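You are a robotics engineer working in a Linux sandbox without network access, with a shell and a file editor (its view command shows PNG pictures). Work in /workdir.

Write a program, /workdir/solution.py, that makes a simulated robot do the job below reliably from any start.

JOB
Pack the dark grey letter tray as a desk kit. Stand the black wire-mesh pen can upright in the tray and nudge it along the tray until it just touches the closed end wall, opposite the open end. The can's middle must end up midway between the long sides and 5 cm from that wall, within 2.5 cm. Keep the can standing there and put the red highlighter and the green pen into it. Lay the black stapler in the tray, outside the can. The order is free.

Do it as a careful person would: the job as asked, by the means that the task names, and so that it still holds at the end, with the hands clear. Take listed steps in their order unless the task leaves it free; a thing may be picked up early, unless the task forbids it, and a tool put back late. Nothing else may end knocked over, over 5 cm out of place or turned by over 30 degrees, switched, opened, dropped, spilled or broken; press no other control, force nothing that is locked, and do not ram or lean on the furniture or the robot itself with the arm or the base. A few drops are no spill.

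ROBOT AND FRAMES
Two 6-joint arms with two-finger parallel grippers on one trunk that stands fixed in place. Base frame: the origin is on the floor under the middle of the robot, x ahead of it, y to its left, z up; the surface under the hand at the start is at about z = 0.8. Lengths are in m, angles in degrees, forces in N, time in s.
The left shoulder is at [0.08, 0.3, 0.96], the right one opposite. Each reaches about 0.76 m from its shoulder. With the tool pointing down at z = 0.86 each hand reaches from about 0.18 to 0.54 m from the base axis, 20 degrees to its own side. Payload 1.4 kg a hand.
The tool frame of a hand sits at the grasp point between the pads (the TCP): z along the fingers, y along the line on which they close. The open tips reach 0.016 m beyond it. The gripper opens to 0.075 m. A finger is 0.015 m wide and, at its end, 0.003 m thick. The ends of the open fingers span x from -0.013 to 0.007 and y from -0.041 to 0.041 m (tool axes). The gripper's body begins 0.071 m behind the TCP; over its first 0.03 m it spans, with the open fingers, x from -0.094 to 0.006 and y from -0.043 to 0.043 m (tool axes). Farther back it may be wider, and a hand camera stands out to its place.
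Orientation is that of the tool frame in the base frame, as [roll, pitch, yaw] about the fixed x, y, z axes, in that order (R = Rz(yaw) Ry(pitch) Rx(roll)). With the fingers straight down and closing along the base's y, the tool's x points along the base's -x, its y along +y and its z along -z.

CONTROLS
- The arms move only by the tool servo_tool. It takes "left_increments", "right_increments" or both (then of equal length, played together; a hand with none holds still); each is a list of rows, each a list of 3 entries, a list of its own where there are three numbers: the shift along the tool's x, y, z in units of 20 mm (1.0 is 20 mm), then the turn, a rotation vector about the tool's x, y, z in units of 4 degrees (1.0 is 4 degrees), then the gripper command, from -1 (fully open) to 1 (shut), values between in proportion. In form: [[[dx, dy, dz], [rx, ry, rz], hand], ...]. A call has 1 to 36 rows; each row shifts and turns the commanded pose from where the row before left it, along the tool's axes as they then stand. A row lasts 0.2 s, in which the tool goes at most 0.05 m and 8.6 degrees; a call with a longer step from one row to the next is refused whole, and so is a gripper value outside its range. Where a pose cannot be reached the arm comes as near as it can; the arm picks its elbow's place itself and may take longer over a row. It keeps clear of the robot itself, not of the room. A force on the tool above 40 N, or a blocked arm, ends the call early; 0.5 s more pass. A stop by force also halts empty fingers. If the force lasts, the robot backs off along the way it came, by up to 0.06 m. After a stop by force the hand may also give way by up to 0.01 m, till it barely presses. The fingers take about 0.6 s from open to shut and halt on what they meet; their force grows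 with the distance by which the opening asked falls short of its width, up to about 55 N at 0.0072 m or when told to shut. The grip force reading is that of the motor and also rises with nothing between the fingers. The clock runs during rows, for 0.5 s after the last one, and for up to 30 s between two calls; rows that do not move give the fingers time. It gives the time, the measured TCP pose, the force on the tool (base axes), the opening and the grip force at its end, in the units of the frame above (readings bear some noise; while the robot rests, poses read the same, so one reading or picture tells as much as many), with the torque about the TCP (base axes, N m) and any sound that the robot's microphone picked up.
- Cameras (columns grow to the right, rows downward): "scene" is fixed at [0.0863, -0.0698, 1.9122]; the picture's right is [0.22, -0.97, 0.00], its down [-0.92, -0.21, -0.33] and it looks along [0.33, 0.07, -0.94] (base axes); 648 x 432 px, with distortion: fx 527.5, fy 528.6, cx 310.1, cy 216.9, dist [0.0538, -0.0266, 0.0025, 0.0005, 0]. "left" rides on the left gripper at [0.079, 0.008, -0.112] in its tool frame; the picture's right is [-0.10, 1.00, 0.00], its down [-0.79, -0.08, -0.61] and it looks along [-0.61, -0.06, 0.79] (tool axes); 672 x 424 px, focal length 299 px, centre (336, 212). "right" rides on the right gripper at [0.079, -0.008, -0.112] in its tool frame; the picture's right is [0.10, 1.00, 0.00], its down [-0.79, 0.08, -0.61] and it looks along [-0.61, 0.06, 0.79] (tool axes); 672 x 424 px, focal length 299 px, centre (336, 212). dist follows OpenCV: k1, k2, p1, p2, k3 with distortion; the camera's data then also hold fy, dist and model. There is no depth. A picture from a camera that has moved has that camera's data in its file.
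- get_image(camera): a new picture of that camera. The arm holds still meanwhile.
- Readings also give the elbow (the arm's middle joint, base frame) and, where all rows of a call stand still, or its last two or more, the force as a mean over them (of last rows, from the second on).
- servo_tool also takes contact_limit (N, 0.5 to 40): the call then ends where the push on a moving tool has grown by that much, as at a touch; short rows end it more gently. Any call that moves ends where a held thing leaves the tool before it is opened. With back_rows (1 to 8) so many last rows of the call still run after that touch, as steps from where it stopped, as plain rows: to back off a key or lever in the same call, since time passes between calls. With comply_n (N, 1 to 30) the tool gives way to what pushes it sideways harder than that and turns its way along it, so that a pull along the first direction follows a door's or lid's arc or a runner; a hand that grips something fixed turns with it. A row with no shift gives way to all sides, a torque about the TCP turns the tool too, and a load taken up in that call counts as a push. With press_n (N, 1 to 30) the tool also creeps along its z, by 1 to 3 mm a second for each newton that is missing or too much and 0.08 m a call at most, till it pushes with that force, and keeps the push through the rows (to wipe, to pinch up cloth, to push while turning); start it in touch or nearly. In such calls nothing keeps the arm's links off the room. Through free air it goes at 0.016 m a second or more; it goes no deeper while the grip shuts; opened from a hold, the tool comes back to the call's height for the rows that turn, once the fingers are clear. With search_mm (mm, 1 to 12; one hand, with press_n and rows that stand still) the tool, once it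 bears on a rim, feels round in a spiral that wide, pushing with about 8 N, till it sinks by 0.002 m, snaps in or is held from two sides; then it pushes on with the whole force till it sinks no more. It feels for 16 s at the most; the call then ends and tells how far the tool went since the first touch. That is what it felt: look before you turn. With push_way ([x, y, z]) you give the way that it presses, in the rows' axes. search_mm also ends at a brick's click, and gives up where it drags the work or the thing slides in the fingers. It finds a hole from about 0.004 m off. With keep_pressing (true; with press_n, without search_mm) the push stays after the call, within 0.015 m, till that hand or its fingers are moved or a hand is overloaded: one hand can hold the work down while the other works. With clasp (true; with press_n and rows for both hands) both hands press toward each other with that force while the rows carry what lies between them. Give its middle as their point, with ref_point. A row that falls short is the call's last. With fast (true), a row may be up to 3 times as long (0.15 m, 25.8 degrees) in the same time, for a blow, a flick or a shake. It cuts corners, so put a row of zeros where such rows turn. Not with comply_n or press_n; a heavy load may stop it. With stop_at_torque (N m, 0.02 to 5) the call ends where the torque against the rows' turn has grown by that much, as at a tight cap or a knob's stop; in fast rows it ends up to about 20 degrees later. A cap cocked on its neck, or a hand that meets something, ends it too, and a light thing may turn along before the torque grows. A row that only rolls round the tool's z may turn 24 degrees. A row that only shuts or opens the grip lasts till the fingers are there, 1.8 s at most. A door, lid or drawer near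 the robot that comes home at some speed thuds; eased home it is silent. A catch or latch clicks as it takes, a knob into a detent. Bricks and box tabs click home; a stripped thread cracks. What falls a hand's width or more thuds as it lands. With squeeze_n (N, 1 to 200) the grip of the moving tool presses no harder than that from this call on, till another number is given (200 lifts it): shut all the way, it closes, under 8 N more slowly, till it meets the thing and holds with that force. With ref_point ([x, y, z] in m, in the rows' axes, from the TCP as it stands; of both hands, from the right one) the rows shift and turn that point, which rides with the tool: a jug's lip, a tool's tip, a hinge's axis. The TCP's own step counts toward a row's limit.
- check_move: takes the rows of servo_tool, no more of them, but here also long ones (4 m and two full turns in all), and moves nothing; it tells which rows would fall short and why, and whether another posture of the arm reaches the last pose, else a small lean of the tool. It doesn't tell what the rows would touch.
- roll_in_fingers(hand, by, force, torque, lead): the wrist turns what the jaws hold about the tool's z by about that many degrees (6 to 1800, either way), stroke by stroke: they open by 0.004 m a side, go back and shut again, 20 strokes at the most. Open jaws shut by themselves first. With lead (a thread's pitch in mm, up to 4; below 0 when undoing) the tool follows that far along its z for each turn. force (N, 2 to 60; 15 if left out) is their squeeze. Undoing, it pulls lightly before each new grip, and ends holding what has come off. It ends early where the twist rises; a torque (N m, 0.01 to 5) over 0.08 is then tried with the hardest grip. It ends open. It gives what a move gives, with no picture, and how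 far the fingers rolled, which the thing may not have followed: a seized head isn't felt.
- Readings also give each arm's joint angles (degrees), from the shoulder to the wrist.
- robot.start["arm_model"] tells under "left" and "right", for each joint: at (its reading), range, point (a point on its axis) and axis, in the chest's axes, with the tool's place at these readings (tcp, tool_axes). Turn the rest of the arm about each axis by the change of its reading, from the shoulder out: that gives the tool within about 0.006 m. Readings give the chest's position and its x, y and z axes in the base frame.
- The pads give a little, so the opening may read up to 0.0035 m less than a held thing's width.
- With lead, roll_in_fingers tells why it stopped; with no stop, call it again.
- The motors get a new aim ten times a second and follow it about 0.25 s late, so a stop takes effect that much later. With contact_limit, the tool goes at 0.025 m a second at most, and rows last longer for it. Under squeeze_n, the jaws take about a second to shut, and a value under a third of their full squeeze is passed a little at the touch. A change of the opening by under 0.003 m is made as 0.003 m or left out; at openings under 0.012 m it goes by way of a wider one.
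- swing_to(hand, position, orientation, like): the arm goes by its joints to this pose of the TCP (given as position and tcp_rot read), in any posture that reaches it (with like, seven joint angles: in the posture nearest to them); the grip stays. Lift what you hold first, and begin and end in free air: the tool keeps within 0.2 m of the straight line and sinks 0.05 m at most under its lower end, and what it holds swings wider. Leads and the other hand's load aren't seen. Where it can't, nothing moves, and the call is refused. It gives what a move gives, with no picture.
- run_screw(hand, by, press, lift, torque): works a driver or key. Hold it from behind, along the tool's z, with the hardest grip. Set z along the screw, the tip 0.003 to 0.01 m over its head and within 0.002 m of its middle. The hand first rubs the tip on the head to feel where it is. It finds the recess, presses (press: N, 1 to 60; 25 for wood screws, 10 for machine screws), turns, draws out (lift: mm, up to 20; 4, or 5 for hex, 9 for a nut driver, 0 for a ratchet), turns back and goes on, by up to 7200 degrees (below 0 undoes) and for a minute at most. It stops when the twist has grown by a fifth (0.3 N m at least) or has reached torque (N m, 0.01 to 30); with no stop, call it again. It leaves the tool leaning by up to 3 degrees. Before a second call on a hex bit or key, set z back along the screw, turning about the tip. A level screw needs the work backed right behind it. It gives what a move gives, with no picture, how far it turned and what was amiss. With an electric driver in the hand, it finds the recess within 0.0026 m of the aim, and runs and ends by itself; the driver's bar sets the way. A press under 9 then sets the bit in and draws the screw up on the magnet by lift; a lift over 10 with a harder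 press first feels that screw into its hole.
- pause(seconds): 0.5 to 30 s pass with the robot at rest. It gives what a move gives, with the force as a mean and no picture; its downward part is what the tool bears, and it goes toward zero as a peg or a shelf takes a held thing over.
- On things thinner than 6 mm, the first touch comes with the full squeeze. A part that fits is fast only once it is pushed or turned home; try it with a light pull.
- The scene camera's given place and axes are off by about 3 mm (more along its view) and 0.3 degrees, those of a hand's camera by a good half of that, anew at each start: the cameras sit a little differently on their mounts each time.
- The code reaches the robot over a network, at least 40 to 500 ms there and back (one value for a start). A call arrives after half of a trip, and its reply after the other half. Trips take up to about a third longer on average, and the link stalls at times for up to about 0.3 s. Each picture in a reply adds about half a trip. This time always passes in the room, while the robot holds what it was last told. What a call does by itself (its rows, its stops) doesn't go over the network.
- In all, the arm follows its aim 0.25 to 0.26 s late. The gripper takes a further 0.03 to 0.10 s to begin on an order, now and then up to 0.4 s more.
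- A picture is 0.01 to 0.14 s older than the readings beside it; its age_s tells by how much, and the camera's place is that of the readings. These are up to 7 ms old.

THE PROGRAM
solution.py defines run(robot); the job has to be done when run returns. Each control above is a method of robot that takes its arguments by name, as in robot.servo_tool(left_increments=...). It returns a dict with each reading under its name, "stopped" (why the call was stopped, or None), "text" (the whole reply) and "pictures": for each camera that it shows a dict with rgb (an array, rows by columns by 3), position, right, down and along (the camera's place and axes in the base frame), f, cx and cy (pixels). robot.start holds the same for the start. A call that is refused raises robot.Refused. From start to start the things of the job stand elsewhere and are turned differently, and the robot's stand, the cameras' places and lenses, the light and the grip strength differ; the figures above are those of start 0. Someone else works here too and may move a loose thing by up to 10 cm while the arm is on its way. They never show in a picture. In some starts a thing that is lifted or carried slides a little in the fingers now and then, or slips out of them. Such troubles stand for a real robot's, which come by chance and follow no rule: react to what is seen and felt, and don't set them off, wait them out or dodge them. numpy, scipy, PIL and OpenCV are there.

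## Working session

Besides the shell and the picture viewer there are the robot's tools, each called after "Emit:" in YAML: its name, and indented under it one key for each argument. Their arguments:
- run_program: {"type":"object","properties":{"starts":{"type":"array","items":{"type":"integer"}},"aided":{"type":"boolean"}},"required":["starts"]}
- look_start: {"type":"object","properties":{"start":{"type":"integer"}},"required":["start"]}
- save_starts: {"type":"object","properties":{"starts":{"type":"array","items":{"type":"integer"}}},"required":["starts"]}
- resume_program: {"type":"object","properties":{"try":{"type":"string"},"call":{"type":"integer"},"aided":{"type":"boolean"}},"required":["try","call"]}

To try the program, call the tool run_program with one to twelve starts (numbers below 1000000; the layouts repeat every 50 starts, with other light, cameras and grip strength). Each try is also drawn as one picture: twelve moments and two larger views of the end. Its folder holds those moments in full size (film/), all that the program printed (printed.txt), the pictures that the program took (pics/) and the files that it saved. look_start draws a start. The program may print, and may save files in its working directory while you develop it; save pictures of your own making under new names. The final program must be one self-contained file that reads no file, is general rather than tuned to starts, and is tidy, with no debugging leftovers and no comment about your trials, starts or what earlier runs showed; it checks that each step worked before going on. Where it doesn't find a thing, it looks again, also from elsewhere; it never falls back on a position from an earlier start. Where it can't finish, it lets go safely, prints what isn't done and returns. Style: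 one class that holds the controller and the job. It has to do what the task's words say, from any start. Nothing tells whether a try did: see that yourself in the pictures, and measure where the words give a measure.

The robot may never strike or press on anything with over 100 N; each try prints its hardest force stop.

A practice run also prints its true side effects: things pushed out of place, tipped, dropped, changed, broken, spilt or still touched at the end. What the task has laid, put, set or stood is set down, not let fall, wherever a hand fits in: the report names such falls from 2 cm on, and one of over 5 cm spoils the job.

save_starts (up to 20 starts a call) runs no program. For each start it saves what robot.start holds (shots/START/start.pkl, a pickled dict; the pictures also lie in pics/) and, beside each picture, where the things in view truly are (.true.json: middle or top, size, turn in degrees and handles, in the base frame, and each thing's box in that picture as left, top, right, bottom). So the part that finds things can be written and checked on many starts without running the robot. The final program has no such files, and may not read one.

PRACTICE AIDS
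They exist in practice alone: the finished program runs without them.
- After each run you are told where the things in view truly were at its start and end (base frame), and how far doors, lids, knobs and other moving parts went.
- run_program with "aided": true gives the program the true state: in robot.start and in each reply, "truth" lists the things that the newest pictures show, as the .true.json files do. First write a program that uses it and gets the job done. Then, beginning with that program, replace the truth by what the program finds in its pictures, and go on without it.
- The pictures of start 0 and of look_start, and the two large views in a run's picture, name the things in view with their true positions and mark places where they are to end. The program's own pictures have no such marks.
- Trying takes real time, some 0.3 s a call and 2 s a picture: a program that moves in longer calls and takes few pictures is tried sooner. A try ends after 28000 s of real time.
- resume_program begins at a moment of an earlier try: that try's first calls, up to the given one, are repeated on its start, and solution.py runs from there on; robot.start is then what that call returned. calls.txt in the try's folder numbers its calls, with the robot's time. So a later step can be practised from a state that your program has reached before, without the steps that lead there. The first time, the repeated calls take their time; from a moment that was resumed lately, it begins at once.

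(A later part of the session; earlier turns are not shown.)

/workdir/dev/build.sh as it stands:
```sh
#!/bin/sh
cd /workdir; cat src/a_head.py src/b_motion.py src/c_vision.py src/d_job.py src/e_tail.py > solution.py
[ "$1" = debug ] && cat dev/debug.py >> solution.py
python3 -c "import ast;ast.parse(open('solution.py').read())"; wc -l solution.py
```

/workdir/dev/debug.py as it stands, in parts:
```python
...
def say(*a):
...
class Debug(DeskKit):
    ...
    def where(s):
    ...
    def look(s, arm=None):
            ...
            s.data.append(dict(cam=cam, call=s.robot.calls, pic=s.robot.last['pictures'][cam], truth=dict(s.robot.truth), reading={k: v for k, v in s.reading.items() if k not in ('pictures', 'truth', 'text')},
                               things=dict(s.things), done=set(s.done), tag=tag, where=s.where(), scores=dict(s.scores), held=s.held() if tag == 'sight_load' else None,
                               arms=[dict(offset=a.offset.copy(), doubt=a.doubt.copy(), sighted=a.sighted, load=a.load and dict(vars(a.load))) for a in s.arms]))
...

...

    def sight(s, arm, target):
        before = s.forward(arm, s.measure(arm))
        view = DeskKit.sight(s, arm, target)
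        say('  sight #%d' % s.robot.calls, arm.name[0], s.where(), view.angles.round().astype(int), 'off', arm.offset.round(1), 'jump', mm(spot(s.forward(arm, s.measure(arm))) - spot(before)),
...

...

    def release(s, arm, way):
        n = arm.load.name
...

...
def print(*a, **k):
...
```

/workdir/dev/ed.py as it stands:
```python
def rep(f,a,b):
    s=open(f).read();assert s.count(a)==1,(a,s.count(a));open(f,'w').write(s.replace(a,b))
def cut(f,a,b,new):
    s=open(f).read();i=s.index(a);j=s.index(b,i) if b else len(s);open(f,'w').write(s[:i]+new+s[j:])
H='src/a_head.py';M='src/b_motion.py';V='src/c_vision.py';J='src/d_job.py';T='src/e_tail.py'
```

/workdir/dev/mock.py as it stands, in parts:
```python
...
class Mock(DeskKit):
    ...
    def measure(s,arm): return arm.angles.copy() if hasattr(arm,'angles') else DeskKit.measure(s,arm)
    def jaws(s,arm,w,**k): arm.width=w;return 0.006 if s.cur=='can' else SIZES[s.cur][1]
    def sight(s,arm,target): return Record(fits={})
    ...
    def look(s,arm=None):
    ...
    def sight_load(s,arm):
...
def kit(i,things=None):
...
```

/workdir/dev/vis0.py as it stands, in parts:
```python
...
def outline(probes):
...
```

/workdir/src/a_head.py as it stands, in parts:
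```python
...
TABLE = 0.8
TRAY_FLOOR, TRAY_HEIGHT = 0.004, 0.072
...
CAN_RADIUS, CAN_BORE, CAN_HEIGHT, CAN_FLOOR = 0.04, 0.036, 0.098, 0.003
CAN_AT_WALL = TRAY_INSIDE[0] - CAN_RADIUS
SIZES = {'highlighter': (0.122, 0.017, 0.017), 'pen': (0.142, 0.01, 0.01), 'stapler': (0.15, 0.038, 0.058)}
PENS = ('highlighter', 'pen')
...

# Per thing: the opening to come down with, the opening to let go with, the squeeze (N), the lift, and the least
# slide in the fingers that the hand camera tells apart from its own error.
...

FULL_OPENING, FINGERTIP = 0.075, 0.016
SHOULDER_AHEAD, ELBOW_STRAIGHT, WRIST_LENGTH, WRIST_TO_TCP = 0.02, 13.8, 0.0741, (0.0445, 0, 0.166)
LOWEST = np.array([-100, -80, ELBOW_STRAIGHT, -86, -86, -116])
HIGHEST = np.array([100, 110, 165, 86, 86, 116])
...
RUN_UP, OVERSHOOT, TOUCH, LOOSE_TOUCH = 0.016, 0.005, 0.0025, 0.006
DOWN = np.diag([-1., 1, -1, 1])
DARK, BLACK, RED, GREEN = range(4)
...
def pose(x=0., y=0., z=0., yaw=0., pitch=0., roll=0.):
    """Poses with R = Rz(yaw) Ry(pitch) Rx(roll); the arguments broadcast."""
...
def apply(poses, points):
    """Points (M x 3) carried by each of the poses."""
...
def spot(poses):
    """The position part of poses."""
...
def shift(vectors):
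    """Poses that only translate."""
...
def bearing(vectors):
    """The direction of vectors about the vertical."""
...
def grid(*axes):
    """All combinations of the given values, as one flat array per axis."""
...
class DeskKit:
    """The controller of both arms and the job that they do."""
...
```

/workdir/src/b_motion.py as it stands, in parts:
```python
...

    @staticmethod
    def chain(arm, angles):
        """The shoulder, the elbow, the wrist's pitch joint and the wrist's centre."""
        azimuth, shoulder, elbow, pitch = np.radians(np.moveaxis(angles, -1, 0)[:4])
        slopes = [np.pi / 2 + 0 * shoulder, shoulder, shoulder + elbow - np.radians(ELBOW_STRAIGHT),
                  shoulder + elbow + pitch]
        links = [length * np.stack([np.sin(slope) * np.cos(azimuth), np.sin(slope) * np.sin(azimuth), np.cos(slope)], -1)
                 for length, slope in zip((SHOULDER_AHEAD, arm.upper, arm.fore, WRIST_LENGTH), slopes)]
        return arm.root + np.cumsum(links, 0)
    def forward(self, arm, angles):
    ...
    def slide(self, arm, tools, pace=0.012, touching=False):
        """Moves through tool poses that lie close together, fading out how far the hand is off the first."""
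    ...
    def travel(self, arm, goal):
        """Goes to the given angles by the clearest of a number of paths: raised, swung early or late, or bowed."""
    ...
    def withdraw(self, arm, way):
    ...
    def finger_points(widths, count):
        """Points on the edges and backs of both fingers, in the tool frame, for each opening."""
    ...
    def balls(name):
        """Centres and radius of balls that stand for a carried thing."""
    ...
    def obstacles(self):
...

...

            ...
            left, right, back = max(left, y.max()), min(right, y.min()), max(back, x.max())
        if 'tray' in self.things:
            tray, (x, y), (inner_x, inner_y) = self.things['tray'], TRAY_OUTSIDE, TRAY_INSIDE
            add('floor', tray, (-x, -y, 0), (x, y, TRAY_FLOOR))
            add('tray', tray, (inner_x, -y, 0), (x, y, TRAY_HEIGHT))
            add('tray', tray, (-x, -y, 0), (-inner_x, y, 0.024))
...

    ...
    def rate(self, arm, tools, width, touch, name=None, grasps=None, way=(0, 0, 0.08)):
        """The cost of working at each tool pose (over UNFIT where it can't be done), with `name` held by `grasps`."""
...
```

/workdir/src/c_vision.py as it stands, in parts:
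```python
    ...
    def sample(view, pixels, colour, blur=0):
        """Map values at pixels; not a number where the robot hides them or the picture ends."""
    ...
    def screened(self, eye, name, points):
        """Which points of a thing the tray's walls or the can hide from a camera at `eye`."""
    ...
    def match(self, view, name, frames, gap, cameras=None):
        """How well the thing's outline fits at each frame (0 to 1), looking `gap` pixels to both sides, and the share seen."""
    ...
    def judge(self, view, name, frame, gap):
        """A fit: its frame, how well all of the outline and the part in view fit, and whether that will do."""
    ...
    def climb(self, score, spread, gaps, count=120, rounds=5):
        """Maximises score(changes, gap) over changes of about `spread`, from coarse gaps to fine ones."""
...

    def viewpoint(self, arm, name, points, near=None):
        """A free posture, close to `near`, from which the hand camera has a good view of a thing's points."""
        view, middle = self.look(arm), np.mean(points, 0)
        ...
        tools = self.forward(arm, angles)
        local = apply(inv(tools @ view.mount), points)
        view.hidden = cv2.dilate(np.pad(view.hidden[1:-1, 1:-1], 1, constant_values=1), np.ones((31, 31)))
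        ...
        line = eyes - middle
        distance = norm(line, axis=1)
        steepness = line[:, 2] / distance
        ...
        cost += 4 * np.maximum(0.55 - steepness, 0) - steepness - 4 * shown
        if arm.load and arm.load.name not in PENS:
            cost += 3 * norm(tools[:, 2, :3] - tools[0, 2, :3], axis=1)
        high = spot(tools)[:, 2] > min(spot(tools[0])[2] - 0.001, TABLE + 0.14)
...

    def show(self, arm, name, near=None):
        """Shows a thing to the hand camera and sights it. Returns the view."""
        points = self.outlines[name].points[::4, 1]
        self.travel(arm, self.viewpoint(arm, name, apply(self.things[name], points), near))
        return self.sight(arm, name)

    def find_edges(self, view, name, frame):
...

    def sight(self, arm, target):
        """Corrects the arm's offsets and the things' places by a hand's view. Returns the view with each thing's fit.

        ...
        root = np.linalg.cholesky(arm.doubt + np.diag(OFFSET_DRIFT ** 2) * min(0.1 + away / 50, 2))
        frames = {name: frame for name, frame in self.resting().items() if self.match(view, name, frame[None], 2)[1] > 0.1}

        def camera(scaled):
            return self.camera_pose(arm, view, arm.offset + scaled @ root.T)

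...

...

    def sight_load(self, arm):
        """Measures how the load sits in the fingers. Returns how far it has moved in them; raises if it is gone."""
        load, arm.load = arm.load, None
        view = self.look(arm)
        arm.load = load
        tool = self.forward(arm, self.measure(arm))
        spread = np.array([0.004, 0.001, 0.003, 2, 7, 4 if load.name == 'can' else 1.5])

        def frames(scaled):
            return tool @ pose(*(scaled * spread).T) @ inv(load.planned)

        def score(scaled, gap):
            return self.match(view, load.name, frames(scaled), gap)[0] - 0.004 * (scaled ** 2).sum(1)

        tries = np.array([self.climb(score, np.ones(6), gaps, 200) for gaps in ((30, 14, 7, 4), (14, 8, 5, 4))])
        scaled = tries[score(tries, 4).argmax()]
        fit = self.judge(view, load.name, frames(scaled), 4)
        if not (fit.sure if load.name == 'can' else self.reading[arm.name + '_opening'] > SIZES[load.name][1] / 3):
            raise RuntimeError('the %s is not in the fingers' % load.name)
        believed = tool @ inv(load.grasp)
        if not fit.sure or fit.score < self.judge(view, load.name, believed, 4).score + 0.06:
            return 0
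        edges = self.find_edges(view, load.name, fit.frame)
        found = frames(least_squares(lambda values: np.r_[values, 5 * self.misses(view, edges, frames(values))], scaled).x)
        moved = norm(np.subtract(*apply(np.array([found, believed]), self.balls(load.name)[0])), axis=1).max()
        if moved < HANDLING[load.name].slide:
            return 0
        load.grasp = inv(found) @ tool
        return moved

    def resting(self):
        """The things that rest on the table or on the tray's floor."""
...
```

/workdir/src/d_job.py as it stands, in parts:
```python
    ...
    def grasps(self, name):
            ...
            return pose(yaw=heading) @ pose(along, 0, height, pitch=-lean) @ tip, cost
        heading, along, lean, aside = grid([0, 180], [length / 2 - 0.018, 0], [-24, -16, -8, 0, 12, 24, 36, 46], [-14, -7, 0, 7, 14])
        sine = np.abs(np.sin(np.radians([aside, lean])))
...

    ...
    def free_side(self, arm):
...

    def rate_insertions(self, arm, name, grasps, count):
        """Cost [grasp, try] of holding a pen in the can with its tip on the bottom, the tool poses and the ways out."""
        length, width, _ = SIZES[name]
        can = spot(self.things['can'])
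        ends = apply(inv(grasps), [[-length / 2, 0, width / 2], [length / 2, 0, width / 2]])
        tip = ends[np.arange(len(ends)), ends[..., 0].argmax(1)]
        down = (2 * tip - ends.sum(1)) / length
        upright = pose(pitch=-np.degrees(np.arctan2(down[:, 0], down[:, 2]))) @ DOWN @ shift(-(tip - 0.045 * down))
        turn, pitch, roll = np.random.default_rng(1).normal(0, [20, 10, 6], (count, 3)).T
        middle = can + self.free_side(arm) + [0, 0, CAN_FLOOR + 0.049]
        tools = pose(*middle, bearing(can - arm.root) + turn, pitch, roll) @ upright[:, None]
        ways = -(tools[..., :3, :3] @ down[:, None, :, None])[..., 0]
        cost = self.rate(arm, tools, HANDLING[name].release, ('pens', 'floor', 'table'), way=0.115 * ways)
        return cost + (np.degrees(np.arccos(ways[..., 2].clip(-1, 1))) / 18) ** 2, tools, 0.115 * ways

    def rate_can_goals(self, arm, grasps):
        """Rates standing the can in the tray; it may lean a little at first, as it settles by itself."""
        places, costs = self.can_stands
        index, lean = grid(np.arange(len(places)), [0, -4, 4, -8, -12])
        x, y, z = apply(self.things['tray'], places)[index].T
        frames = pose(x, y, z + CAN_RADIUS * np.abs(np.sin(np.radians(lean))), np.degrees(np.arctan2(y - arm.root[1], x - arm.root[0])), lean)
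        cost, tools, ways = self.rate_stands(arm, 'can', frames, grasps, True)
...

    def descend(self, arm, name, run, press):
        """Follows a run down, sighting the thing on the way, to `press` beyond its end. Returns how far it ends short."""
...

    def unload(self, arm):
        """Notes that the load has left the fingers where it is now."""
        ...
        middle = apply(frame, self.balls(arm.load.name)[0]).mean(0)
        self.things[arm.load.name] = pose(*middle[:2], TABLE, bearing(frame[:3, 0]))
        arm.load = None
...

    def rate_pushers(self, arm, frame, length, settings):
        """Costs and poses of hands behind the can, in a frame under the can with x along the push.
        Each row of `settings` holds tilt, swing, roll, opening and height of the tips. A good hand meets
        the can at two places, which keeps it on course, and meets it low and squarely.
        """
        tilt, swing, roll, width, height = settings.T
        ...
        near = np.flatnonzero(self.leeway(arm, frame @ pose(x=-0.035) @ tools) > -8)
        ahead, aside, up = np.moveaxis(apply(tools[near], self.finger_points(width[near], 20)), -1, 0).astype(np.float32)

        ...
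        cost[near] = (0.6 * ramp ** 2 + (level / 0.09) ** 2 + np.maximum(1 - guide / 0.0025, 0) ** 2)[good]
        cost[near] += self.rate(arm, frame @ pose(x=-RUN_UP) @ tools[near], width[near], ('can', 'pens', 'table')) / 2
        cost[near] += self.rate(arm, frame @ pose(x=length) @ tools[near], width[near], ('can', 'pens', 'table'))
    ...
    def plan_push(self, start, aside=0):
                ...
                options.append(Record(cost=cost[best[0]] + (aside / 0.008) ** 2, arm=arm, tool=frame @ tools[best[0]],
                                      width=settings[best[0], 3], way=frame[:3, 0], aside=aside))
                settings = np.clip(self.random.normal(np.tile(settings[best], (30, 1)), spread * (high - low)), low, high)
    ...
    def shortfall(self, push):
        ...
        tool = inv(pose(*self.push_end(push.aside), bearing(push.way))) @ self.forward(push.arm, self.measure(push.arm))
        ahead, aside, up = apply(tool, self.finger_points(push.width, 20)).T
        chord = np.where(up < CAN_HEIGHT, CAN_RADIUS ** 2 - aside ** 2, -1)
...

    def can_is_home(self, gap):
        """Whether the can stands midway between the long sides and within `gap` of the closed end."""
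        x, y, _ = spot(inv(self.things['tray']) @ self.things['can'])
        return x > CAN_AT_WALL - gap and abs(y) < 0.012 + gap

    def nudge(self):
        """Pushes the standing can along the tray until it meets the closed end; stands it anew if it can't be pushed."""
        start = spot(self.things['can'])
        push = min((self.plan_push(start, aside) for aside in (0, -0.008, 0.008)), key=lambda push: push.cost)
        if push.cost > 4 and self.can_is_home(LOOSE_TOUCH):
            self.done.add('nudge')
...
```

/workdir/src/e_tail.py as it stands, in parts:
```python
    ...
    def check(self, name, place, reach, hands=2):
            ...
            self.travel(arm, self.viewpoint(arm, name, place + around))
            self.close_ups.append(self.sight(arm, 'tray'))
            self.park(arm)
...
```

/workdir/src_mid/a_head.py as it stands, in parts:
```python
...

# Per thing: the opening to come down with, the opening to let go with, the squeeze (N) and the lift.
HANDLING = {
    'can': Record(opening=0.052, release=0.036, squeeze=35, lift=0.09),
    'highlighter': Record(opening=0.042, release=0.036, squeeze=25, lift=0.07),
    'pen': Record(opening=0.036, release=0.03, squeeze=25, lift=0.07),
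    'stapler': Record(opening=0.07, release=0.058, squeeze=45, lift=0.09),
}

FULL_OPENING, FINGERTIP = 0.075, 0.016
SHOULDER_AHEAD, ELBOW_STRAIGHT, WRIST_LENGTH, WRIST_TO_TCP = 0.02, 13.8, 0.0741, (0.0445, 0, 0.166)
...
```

```bash
cd /workdir && for f in runs/0*/log.txt; do awk -v f=$f '/^PLAN/{n=$2} /STOP/{w=$3} /left the tool/ && /PRINT/{r=$0; sub(/.*stopped in /,"",r); sub(/ \(.*/,"",r); print substr(f,6,12), n, w, r}' $f; done | sed 's/\/log.*txt//; s/_start/_/' | awk '{printf "%s; ", $0}'; echo; grep -h "STOP" runs/0*/log.txt | awk '{print $3}' | sort | uniq -c
```

```text
010_17/ pen withdraw<pick row 7; 010_4/l stapler withdraw<pick row 8; 010_4/l stapler travel<show<approach<put row 5; 010_4/l pen withdraw<pick row 7; 010_9/l can withdraw<pick row 7; 010_9/l can withdraw<pick row 9; 011_25/ highlighter withdraw<pick row 6; 011_32/ highlighter travel<show<approach<put row 11; 011_32/ pen withdraw<pick row 6; 011_4/l can withdraw<pick row 9; 011_4/l can withdraw<pick row 8; 011_9/l stapler travel<show<approach<put row 6; 011_9/l stapler travel<show<approach<put row 12; 012_13/ highlighter withdraw<pick row 6; 012_32/ pen withdraw<pick row 7; 013_10/ can withdraw<pick row 7; 013_11/ stapler withdraw<pick row 7; 013_11/ pen withdraw<pick row 7; 013_11/ pen travel<show<approach<put row 4; 013_12/ stapler withdraw<pick row 8; 013_12/ pen travel<show<approach<put row 11; 013_7/l stapler withdraw<pick row 7; 
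      1 136.1
      1 222.1
      6 travel<show<approach<put
     16 withdraw<pick
```

```bash
cd /workdir && cat > dev/p8.py <<'E'
import sys;sys.path.insert(0,'dev')
from ed import *
# handling
cut(H,"# Per thing: the opening to come down with","FULL_OPENING, FINGERTIP","""# Per thing: the opening to come down with, the opening to let go with, the squeeze (N) and the lift.
HANDLING = {
    'can': Record(opening=0.052, release=0.036, squeeze=35, lift=0.09),
    'highlighter': Record(opening=0.042, release=0.036, squeeze=25, lift=0.07),
    'pen': Record(opening=0.036, release=0.03, squeeze=25, lift=0.07),
    'stapler': Record(opening=0.07, release=0.058, squeeze=45, lift=0.09),
}

""")
rep(H,"LOWEST = np.array","HAND_CAMERA = np.array([0.079, 0, -0.112])\nLOWEST = np.array")
# viewpoint: the tray as a landmark
cut(V,"        local = apply(inv(tools @ view.mount), points)","        distance = norm(line, axis=1)","""        cameras = tools @ view.mount
        view.hidden = cv2.dilate(np.pad(view.hidden[1:-1, 1:-1], 1, constant_values=1), np.ones((31, 31)))

        def share(name, points):
            local = apply(inv(cameras), points)
            pixels = local[..., :2] / np.maximum(local[..., 2:], 1e-3) * view.focal + view.centre
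            seen = np.isfinite(self.sample(view, pixels, DARK))
            return (seen & ~self.screened(spot(cameras)[:, None], name, points)).mean(1)

        shown, line = share(name, points), spot(cameras) - middle
""")
rep(V,"""        if arm.load and arm.load.name not in PENS:
            cost +=""","""        if 'tray' in self.things:
            cost -= 2.5 * np.minimum(share('tray', self.landmarks('tray')), 0.4)
        if arm.load and arm.load.name not in PENS:
            cost +=""")
rep(V,'''        """A free posture, close to `near`, from which the hand camera has a good view of a thing's points."""''','''        """A free posture, close to `near`, with a good view of a thing's points and of some of the tray."""''')
rep(V,'''    def viewpoint(self''','''    def landmarks(self, name):
        """Some points on a thing's outline."""
        return apply(self.things[name], self.outlines[name].points[::4, 1])

    def viewpoint(self''')
rep(V,'''        points = self.outlines[name].points[::4, 1]
        self.travel(arm, self.viewpoint(arm, name, apply(self.things[name], points), near))''','''        self.travel(arm, self.viewpoint(arm, name, self.landmarks(name), near))''')
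# sight: tray alone
rep(V,"def sight(self, arm, target):","def sight(self, arm, target, alone=False):")
rep(V,'''        frames = {name: frame for name, frame in self.resting().items() if self.match(view, name, frame[None], 2)[1] > 0.1}
''','''        frames = {name: frame for name, frame in self.resting().items()
                  if (name == target or not alone) and self.match(view, name, frame[None], 2)[1] > 0.1}
''')
rep(T,"self.close_ups.append(self.sight(arm, 'tray'))","self.close_ups.append(self.sight(arm, 'tray', alone=True))")
# load
cut(V,"    def sight_load(self, arm):","    def resting(self):",'''    def sight_load(self, arm):
        """Raises if the load is gone. Returns how far it has moved in the fingers, which only a can shows clearly."""
        load = arm.load
        if load.name != 'can':
            if self.reading[arm.name + '_opening'] < SIZES[load.name][1] / 3:
                raise RuntimeError('the %s is not in the fingers' % load.name)
            return 0
        arm.load = None
        view = self.look(arm)
        arm.load = load
        tool = self.forward(arm, self.measure(arm))

        def frames(scaled):
            return tool @ pose(*(scaled * [0.004, 0.001, 0.003, 2, 7, 4]).T) @ inv(load.planned)

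        def score(scaled, gap):
            return self.match(view, 'can', frames(scaled), gap)[0] - 0.004 * (scaled ** 2).sum(1)

        tries = np.array([self.climb(score, np.ones(6), gaps, 200) for gaps in ((30, 14, 7, 4), (14, 8, 5, 4))])
        scaled = tries[score(tries, 4).argmax()]
        fit, believed = self.judge(view, 'can', frames(scaled), 4), tool @ inv(load.grasp)
        if not fit.sure:
            raise RuntimeError('the can is not in the fingers')
        if fit.score < self.judge(view, 'can', believed, 4).score + 0.06:
            return 0
        edges = self.find_edges(view, 'can', fit.frame)
        best = least_squares(lambda values: np.r_[values, 5 * self.misses(view, edges, frames(values))], scaled)
        load.grasp = inv(frames(best.x)) @ tool
        return norm(np.subtract(*apply(np.array([frames(best.x), believed]), self.balls('can')[0])), axis=1).max()

''')
# grasps
rep(J,"heading, along, lean, aside = grid([0, 180], [length / 2 - 0.018, 0],","end = length / 2 - (0.023 if name == 'pen' else 0.018)\n        heading, along, lean, aside = grid([0, 180], [end, 0],")
# insertion through the middle
cut(J,"    def rate_insertions(","    def rate_can_goals(",'''    def rate_insertions(self, arm, name, grasps, count):
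        """Cost [grasp, try] of holding a pen in the can with its tip on the bottom, the tool poses and the ways out.

        The tip passes the rim close to the middle, a little on the hand's side, as a pen droops away from the hand.
        """
        length, width, _ = SIZES[name]
        can = spot(self.things['can'])
        heading = bearing(can - arm.root)
        ends = apply(inv(grasps), [[-length / 2, 0, width / 2], [length / 2, 0, width / 2]])
        tip = ends[np.arange(len(ends)), ends[..., 0].argmax(1)]
        down = (2 * tip - ends.sum(1)) / length
        hanging = pose(pitch=-np.degrees(np.arctan2(down[:, 0], down[:, 2]))) @ DOWN @ shift(-(tip - 0.045 * down))
        turn, pitch, roll = np.random.default_rng(1).normal(0, [20, 10, 6], (count, 3)).T
        frames = pose(*(can + self.free_side(arm) + [0, 0, CAN_FLOOR + 0.049]), heading + turn, pitch, roll)
        ways = spot(pose(*can, heading) @ pose(-0.004, 0, CAN_HEIGHT)) - spot(frames @ pose(z=-0.045))
        ways = np.broadcast_to(0.115 * ways / norm(ways, axis=1, keepdims=True), (len(grasps), count, 3))
        tools = frames @ hanging[:, None]
        cost = self.rate(arm, tools, HANDLING[name].release, ('pens', 'floor', 'table'), way=ways)
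        return cost + (pitch ** 2 + roll ** 2) / 18 ** 2, tools, ways

''')
cut(J,"    def descend(self","    def unload(self",'''    def short_of(self, arm, poses):
        """How far the hand stands short of the last of some poses, along the way that they take."""
        way = spot(poses[0]) - spot(poses[-1])
        return (spot(self.forward(arm, self.measure(arm))) - spot(poses[-1])) @ way / norm(way)

    def land(self, arm, poses, press):
        """Follows the last part of a run to `press` beyond its end. Returns how far the hand ends short of the end."""
        self.slide(arm, poses[10:14], 0.008)
        self.slide(arm, pose(z=[0, -press / 2, -press]) @ poses[13:], 0.006, press > 0)
        return self.short_of(arm, poses[12:])

    def descend(self, arm, name, run, press):
        """Follows a run down, sighting the thing on the way, and lands. Returns how far the hand ends short."""
        for leg, pace, limit in ((slice(0, 7), 0.012, 0.015), (slice(6, 11), 0.008, 0.025)):
            self.slide(arm, run()[leg], pace)
            if name:
                if self.short_of(arm, run()[leg]) > limit:
                    arm.lag = np.zeros(6)
                    raise RuntimeError('the %s hand met something on its way down' % arm.name)
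                self.confirm(arm, self.sight(arm, name), name)
        return self.land(arm, run(), press)

    def pinch(self, arm, name, run):
        """Comes down on a lying pen till the fingertips feel the table, and shuts them. Returns the opening."""
        short, poses = self.descend(arm, name, run, 0.006), run()
        if 0.005 < short < 0.022:
            # The table came early, so the pen lies nearer to the hand camera than it looked.
            line = poses[-1, :3, :3] @ HAND_CAMERA
            poses = shift(line * short / line[2]) @ poses
            self.slide(arm, poses[:9:-1])
            short = self.land(arm, poses, 0.006)
        if short > 0.014:
            raise RuntimeError('the fingers met something on the way to the ' + name)
        opening = self.jaws(arm, 0, squeeze_n=HANDLING[name].squeeze)
        for lift in (0.001, 0.004):
            # A fingertip that has caught on an edge comes free when it no longer presses down.
            if opening > SIZES[name][1] + 0.007:
                self.slide(arm, np.array([self.forward(arm, arm.angles), pose(z=short + lift) @ poses[-1]]), 0.004, True)
                opening = self.jaws(arm, 0)
        return opening

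    def pick(self, name, plan):
        """Takes a thing and lifts it."""
        arm, handling = plan.arm, HANDLING[name]
        cost, tools, ways = self.rate_stands(arm, name, self.things[name][None], plan.grasps, False)
        best = np.argmin(cost[:, 0] + plan.further)
        self.jaws(arm, handling.opening)
        run = self.approach(arm, name, tools[best, 0], ways[best, 0])
        if name in PENS:
            opening = self.pinch(arm, name, run)
        elif self.descend(arm, name, run, 0) < 0.014:
            opening = self.jaws(arm, 0, squeeze_n=handling.squeeze)
        else:
            raise RuntimeError('the fingers met something on the way to the ' + name)
        if opening > 0.02 if name == 'can' else abs(opening - SIZES[name][1]) > 0.007:
            self.jaws(arm, handling.opening)
            raise RuntimeError('the fingers missed the ' + name)
        arm.load = Record(name=name, grasp=plan.grasps[best], planned=plan.grasps[best], origin=self.things[name])
        self.withdraw(arm, [0, 0, handling.lift])
        self.sight_load(arm)

''')
rep(J,"pose(*middle[:2], TABLE, bearing(frame[:3, 0]))","pose(*middle[:2], TABLE + TRAY_FLOOR * self.in_tray(middle[None])[0], bearing(frame[:3, 0]))")
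# nudge directions
rep(J,'''        push = min((self.plan_push(start, aside) for aside in (0, -0.008, 0.008)), key=lambda push: push.cost)
''','''        x, y, _ = spot(inv(self.things['tray']) @ self.things['can'])
        asides = np.r_[0, -0.008, 0.008, y + (CAN_AT_WALL + OVERSHOOT - x) * np.array([-1.4, -0.6, 0, 0.6, 1.4])]
        push = min((self.plan_push(start, aside) for aside in asides if abs(aside) < 0.016), key=lambda push: push.cost)
''')
rep(J,"width=settings[best[0], 3], way=frame[:3, 0], aside=aside))","width=settings[best[0], 3], way=frame[:3, 0], aside=aside))")
E
python3 dev/p8.py && grep -n "in_tray(" src/*.py | cut -c1-140 | head -20; cat dev/mock.py | head -50
```

```text
src/c_vision.py:198:        cells[..., 2] += TRAY_FLOOR * (name != 'tray') * self.in_tray(cells)
src/c_vision.py:268:                if other != name and self.in_tray(spot(frame)):
src/d_job.py:89:            keep = np.flatnonzero(self.in_tray(settled).all(1) & (gap > 0.008) & (height < 0.018))[:count + len(arm.spots)]
src/d_job.py:240:        self.things[arm.load.name] = pose(*middle[:2], TABLE + TRAY_FLOOR * self.in_tray(middle[None])[0], bearing(frame[:3
src/d_job.py:269:            if name == 'tray' or not self.in_tray(spot(frame)):
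src/e_tail.py:4:    def in_tray(self, points):
src/e_tail.py:23:            return name in ('can', 'stapler') and self.in_tray(spot(self.things[name]))
src/e_tail.py:66:            if frame is None or not (self.in_tray(spot(frame)) and (name in PENS or upright(frame))):
import sys,time,pickle;sys.path.insert(0,'/workdir/dev')
from load import *
from tab import truth,start
class Mock(DeskKit):
    pivot=0
    def command(s,arm,rows,**k): s.rows+=len(rows)
    def measure(s,arm): return arm.angles.copy() if hasattr(arm,'angles') else DeskKit.measure(s,arm)
    def jaws(s,arm,w,**k): arm.width=w;return 0.006 if s.cur=='can' else SIZES[s.cur][1]
    def sight(s,arm,target): return Record(fits={})
    def refine(s,*a): return Record(seen=0,score=0)
    def look(s,arm=None):
        v=DeskKit.look(s,arm)
        if arm: v.mount=s.mounts[arm.name];v.hidden=s.masks[arm.name].copy()
        return v
    def sight_load(s,arm):
        if s.fresh and s.pivot and arm.load.name!='stapler': arm.load.grasp=arm.load.grasp@pose(pitch=s.pivot)
        s.fresh=False;return 0
    def choose_place(s,arm,stands,*a):
        t,w=DeskKit.choose_place(s,arm,stands,*a);f=t@inv(arm.load.grasp)
        s.o+=f' L{np.degrees(np.arccos(min(f[2,2],1))):.0f}' if arm.load.name not in PENS else ''
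        s.o+=f' g{s.clearance(arm,s.inverse(arm,t)[None],HANDLING[arm.load.name].release,touch=("table","floor","pens"))[0]*1e3:.0f} r{s.leeway(arm,t):.0f}' if stands is None else ''
        return t,w
    def push_can(s,p,start): s.push=p;DeskKit.push_can(s,p,start)
def kit(i,things=None):
    st=start(i%40);s=Mock(Record(start=st,get_image=lambda camera:st));s.rows=0;s.things=things or true_things(truth(i));s.o=f'{i:2d} '
    vs={a.name:DeskKit.look(s,a) for a in s.arms};s.mounts={k:v.mount for k,v in vs.items()};s.masks={k:v.hidden for k,v in vs.items()}
    s.front=min(spot(s.things[n])[0] for n in SIZES);s.map_clutter(s.look())
    for a in s.arms: s.park(a)
    return s
def move(s,n):
    s.cur=n;s.o+='|'+n[:3]
    for k in range(4):
        p=s.plan(n);s.o+=f' {p.arm.name[0]}{p.cost:.1f}';s.fresh=True;s.pick(n,p);g=p.arm.load.grasp
        s.o+=f'({np.degrees(np.arccos(-g[2,2])):.0f}'+(f',{(g@[0,0,FINGERTIP,1])[0]*g[1,1]*1e3:.0f})' if n=='stapler' else ')');s.put(p.arm,p.stands)
        s.park(p.arm)
        if p.stands is None: s.done.add(n);break
    else: s.o+=' LOOP'
def job(i,things=None,steps=STEPS):
    s=kit(i,things);t0=time.time()
    for n in steps:
        try:
            if n=='nudge':
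                s.cur='can';s.nudge();p=s.push;s.o+=f'|nudge {p.arm.name[0]}{p.cost:.1f}'
                for a in s.arms: s.park(a)
            else: move(s,n)
        except RuntimeError as e:
            s.o+=' FAIL '+str(e)
            for a in s.arms: a.load=None;a.angles=a.rest.copy()
    print(s.o,f't{time.time()-t0:.0f}',flush=True)
    return s
```

```bash
cd /workdir && export OMP_NUM_THREADS=1 OPENBLAS_NUM_THREADS=1 && tail -8 dev/mock.py && cat > dev/n1.py <<'E'
from mock import *
from multiprocessing import Pool
def one(i):
    s=kit(i);o=[]
    for slant,length in ((0,0.068),(30,0.068),(-30,0.068),(52,0.072),(-52,0.072)):
        p=s.plan_push(apply(s.things['tray'],spot(pose(CAN_AT_WALL,0,TRAY_FLOOR,slant)@pose(-length)))[0]);o.append(p.cost)
    t=s.things['tray']
    return '%2d (%.0f %.0f %4.0f) '%(i,*(spot(t@pose(CAN_AT_WALL))[:2]*1e3),bearing(t[:3,0]))+' '.join('%4.1f'%min(c,99) for c in o)
with Pool(2) as p: r=p.map(one,range(40),1)
for a,b in zip(r[:20],r[20:]): print(a,'  |  ',b)
E
cd dev && time python3 n1.py
```

```text
        except RuntimeError as e:
            s.o+=' FAIL '+str(e)
            for a in s.arms: a.load=None;a.angles=a.rest.copy()
    print(s.o,f't{time.time()-t0:.0f}',flush=True)
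    return s
if __name__=='__main__':
    import os;Mock.pivot=float(os.environ.get('PIVOT',0))
    for i in map(int,sys.argv[1:]): job(i)
 0 (617 297   78)  0.6  0.5  0.7  0.5  0.9   |   20 (557 131  -89)  0.6  0.7  0.4  0.9  0.5
 1 (548 41 -177)  1.4  0.8  1.1  1.4  1.4   |   21 (622 183  126)  1.1  1.9  0.7  3.6  1.4
 2 (634 253  153)  1.6  3.2  1.2  2.8  1.4   |   22 (692 54  -87)  0.8  0.9  0.6  0.9  1.6
 3 (794 258    4)  1.1  1.1  1.2  1.4  1.8   |   23 (697 212   35)  0.6  0.6  0.7  0.6  0.8
 4 (659 170  142)  3.9 99.0  1.5  9.1  1.4   |   24 (431 99  165)  0.5  0.5  0.5  1.2  1.3
 5 (591 27 -139)  0.5  0.7  1.6  1.3  5.9   |   25 (651 424   96)  0.5  0.6  0.8  1.0  1.1
 6 (661 136  142) 99.0 99.0  1.9 99.0  1.4   |   26 (745 -125  -39)  1.1  1.0  0.7  1.0  2.4
 7 (692 64  -80)  0.7  0.8  0.7  0.9  0.8   |   27 (630 232  -90)  0.5  0.8  0.5  1.0  0.7
 8 (713 153   19)  0.7  0.8  0.7  0.6  0.9   |   28 (395 -3  172)  0.4  0.5  0.4  0.8  1.1
 9 (775 2 -106) 99.0  5.0 99.0  2.3 99.0   |   29 (539 55 -162)  0.6  0.6  1.2  1.5  1.5
10 (579 177   91)  0.4  0.5  0.6  0.8  1.1   |   30 (528 54 -167)  0.6  0.6  1.2  1.4  1.4
11 (775 126   -3)  1.1  1.1  1.2  1.4  1.8   |   31 (620 -62  -97)  0.7  0.7  0.7  0.9  1.0
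12 (771 -43  -20)  1.3  2.3  1.3  1.6  3.7   |   32 (623 147 -169)  1.7  1.2  2.8  1.9  3.2
13 (588 145  172)  1.4  1.4  1.4  1.9  1.5   |   33 (630 191  -90)  0.6  0.8  0.5  1.0  0.9
14 (630 371   88)  0.7  0.6  0.8  0.7  1.0   |   34 (461 96 -177)  0.6  0.5  0.6  1.3  1.3
15 (659 180  109)  0.8  2.5  0.7 99.0  1.5   |   35 (660 51  -77)  0.6  0.7  0.6  0.8  0.5
16 (669 -16  -33)  0.8  0.7  0.6  0.9  0.7   |   36 (785 302   14)  1.0  1.1  1.1  1.2  1.3
17 (509 105  175)  0.9  0.6  0.9  1.4  1.4   |   37 (580 233  -90)  0.5  0.6  0.4  1.0  0.5
18 (764 116    5)  1.0  1.0  1.2  1.1  1.5   |   38 (655 43  -76)  0.6  0.7  0.6  0.9  0.7
19 (532 202   88)  0.4  0.4  0.5  0.9  1.0   |   39 (657 449   84)  0.7  0.5  0.8  0.8  0.9
real	0m54.760s
user	1m47.071s
sys	0m1.145s
```

```bash
cd /workdir && export OMP_NUM_THREADS=1 OPENBLAS_NUM_THREADS=1 && cp src/d_job.py v/d_job_before_guide.py && cat > dev/p9.py <<'E'
import sys;sys.path.insert(0,'dev')
from ed import *
cut(J,"        ahead, aside, up = np.moveaxis(apply(tools[near]","        cost[near] += self.rate(arm, frame @ pose(x=-RUN_UP)",'''        fingers = apply(tools[near], self.finger_points(width[near], 20)).astype(np.float32)
        laterals = np.arange(-0.032, 0.033, 0.002, np.float32)
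        curves = np.array([[self.contacts(fingers, lateral, CAN_HEIGHT + error).max(1) for lateral in laterals]
                           for error in (-0.004, 0.004)])
        guides = (np.minimum(curves[:, :-8], curves[:, 8:]) - curves[:, 4:-4]).min(0)
        best, each = guides.argmax(0) + 4, np.arange(len(near))
        guide, lateral, (short, tall) = guides.max(0), laterals[best], curves[:, best, each]
        level = fingers[each, self.contacts(fingers, lateral[:, None], CAN_HEIGHT).argmax(1), 2]
        ramp = (tall - short) / 0.008
        good = (guide > 0.0005) & (guide < 0.008) & (ramp < 2.2) & (np.abs(short) < 0.1)
        tools[near] = pose(-(short + tall) / 2, -lateral) @ tools[near]
        near = near[good]
        cost[near] = (0.6 * ramp ** 2 + (level / 0.09) ** 2 + 1.5 * np.maximum(1 - guide / 0.003, 0) ** 2)[good]
''')
rep(J,"    def rate_pushers(self",'''    @staticmethod
    def contacts(points, lateral, top):
        """Where along x the middle of a can at y = `lateral` stands when each point meets it; -1 if it never does."""
        ahead, aside, up = np.moveaxis(points, -1, 0)
        chord = CAN_RADIUS ** 2 - (aside - lateral) ** 2
        return np.where((chord > 0) & (up < top), ahead + np.sqrt(np.abs(chord)), -1)

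    def rate_pushers(self''')
rep(J,"""        the can at two places, which keeps it on course, and meets it low and squarely.
""","""        the can at two places, which keeps it on course even if the height is a little off, and meets it squarely.
""")
cut(J,"        ahead, aside, up = apply(tool, self.finger_points(push.width","    def can_is_home","""        return -self.contacts(apply(tool, self.finger_points(push.width, 20)), 0, CAN_HEIGHT).max()

""")
E
python3 dev/p9.py; cd dev && time python3 n1.py
```

```text
 0 (617 297   78)  0.6  0.6  0.7  1.2  0.9   |   20 (557 131  -89)  0.6  0.8  0.5  0.9  0.7
 1 (548 41 -177)  1.6  0.8  1.7  2.0  1.9   |   21 (622 183  126)  1.7  2.7  0.9  4.5  1.5
 2 (634 253  153)  2.2  3.1  1.5  2.6  2.1   |   22 (692 54  -87)  0.9  1.0  8.3  1.0 99.0
 3 (794 258    4)  1.1  1.2  1.2  2.9  2.1   |   23 (697 212   35)  0.7  0.7  0.7  1.5  0.8
 4 (659 170  142)  5.3 99.0  2.4 17.9  3.1   |   24 (431 99  165)  0.7  0.5  0.6  1.2  1.3
 5 (591 27 -139)  0.9  0.8  2.4  1.4  4.6   |   25 (651 424   96)  0.6  1.9  0.8  2.4  1.1
 6 (661 136  142) 99.0 99.0 41.4 99.0  2.7   |   26 (745 -125  -39)  1.1  1.0  1.2  1.0 99.0
 7 (692 64  -80)  1.0  0.8  1.4  0.9 99.0   |   27 (630 232  -90)  0.5  0.8  0.8  1.0  1.8
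 8 (713 153   19)  0.7  0.9  0.7  1.3  0.9   |   28 (395 -3  172)  0.4  0.4  0.4  1.2  1.2
 9 (775 2 -106) 99.0  4.7 99.0  2.6 99.0   |   29 (539 55 -162)  1.3  0.6  1.5  1.6  1.7
10 (579 177   91)  0.5  0.9  0.6  1.4  1.0   |   30 (528 54 -167)  1.2  0.6  1.6  1.7  1.6
11 (775 126   -3)  1.2  1.0  1.2  3.2  1.7   |   31 (620 -62  -97)  0.9  0.8  2.2  0.9 99.0
12 (771 -43  -20)  2.2  2.4  1.6  2.1  5.1   |   32 (623 147 -169)  2.4  1.2  2.7  2.2 16.3
13 (588 145  172)  1.6  1.4  1.5  1.9  1.8   |   33 (630 191  -90)  0.5  0.8  0.8  1.0  1.9
14 (630 371   88)  0.7  0.8  0.8  2.2  1.1   |   34 (461 96 -177)  0.6  0.5  1.0  1.2  1.4
15 (659 180  109)  1.9  4.0  1.3 99.0  1.7   |   35 (660 51  -77)  0.7  0.7  1.0  0.9  3.0
16 (669 -16  -33)  0.8  0.8  0.8  0.9  1.0   |   36 (785 302   14)  1.0  1.1  1.2  2.1  1.6
17 (509 105  175)  1.3  0.7  1.3  1.6  1.5   |   37 (580 233  -90)  0.5  0.7  0.5  0.9  1.0
18 (764 116    5)  1.0  1.2  1.1  2.6  1.8   |   38 (655 43  -76)  0.8  0.7  0.7  0.9  2.7
19 (532 202   88)  0.5  0.6  0.6  1.1  1.0   |   39 (657 449   84)  0.9  1.2  0.7  2.4  1.0
real	1m6.080s
user	2m8.959s
sys	0m1.387s
```

```bash
cd /workdir && python3 - <<'E'
import sys;sys.path.insert(0,'dev')
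from ed import *
D='dev/debug.py'
rep(D,"""    def sight(s, arm, target):
        before = s.forward(arm, s.measure(arm))
        view = DeskKit.sight(s, arm, target)""","""    def sight(s, arm, target, **k):
        before = s.forward(arm, s.measure(arm))
        s.target = target, k
        view = DeskKit.sight(s, arm, target, **k)""")
rep(D,"tag=tag, where=s.where(),","tag=tag, target=getattr(s, 'target', None), where=s.where(),")
rep(D,"    def release(s, arm, way):","""    def land(s, arm, poses, press):
        r = DeskKit.land(s, arm, poses, press)
        say('  landed %.0f' % (r * 1e3))
        return r

    def release(s, arm, way):""")
rep('dev/mock.py',"def sight(s,arm,target):","def sight(s,arm,target,**k):")
E
export OMP_NUM_THREADS=1 OPENBLAS_NUM_THREADS=1; cd dev; (python3 mock.py 16 9 & python3 mock.py 4 11; wait); ./build.sh debug
```

```text
16 |can r0.4(44) L0 g25 r16|nudge l0.8|sta l0.3(10,0) L0 g37 r15|hig r2.1(8) g9 r47|pen r0.3(24) g20 r56 t20
 4 |can r2.2(36) L0 l0.5(48) L0 g33 r15|nudge l2.3|sta l6.0(57,15) L7 g9 r5|hig r3.1(12) l1.5(24) g15 r63|pen l0.2(16) g20 r57 t24
 9 |can r3.4(36) L0 l2.2(60) L4 g18 r13|nudge l2.7|sta l6.3(53,-26) L5 g7 r5|hig r3.9(17) g7 r9|pen l2.1(12) r0.5(0) g19 r13 t24
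11 |can r2.4(36) L0 l0.7(52) L0 g45 r14|nudge l1.1|sta l0.4(20,-0) L1 g29 r14|hig l2.6(16) g11 r16|pen l2.1(12) g10 r40 t21
1580 solution.py
```

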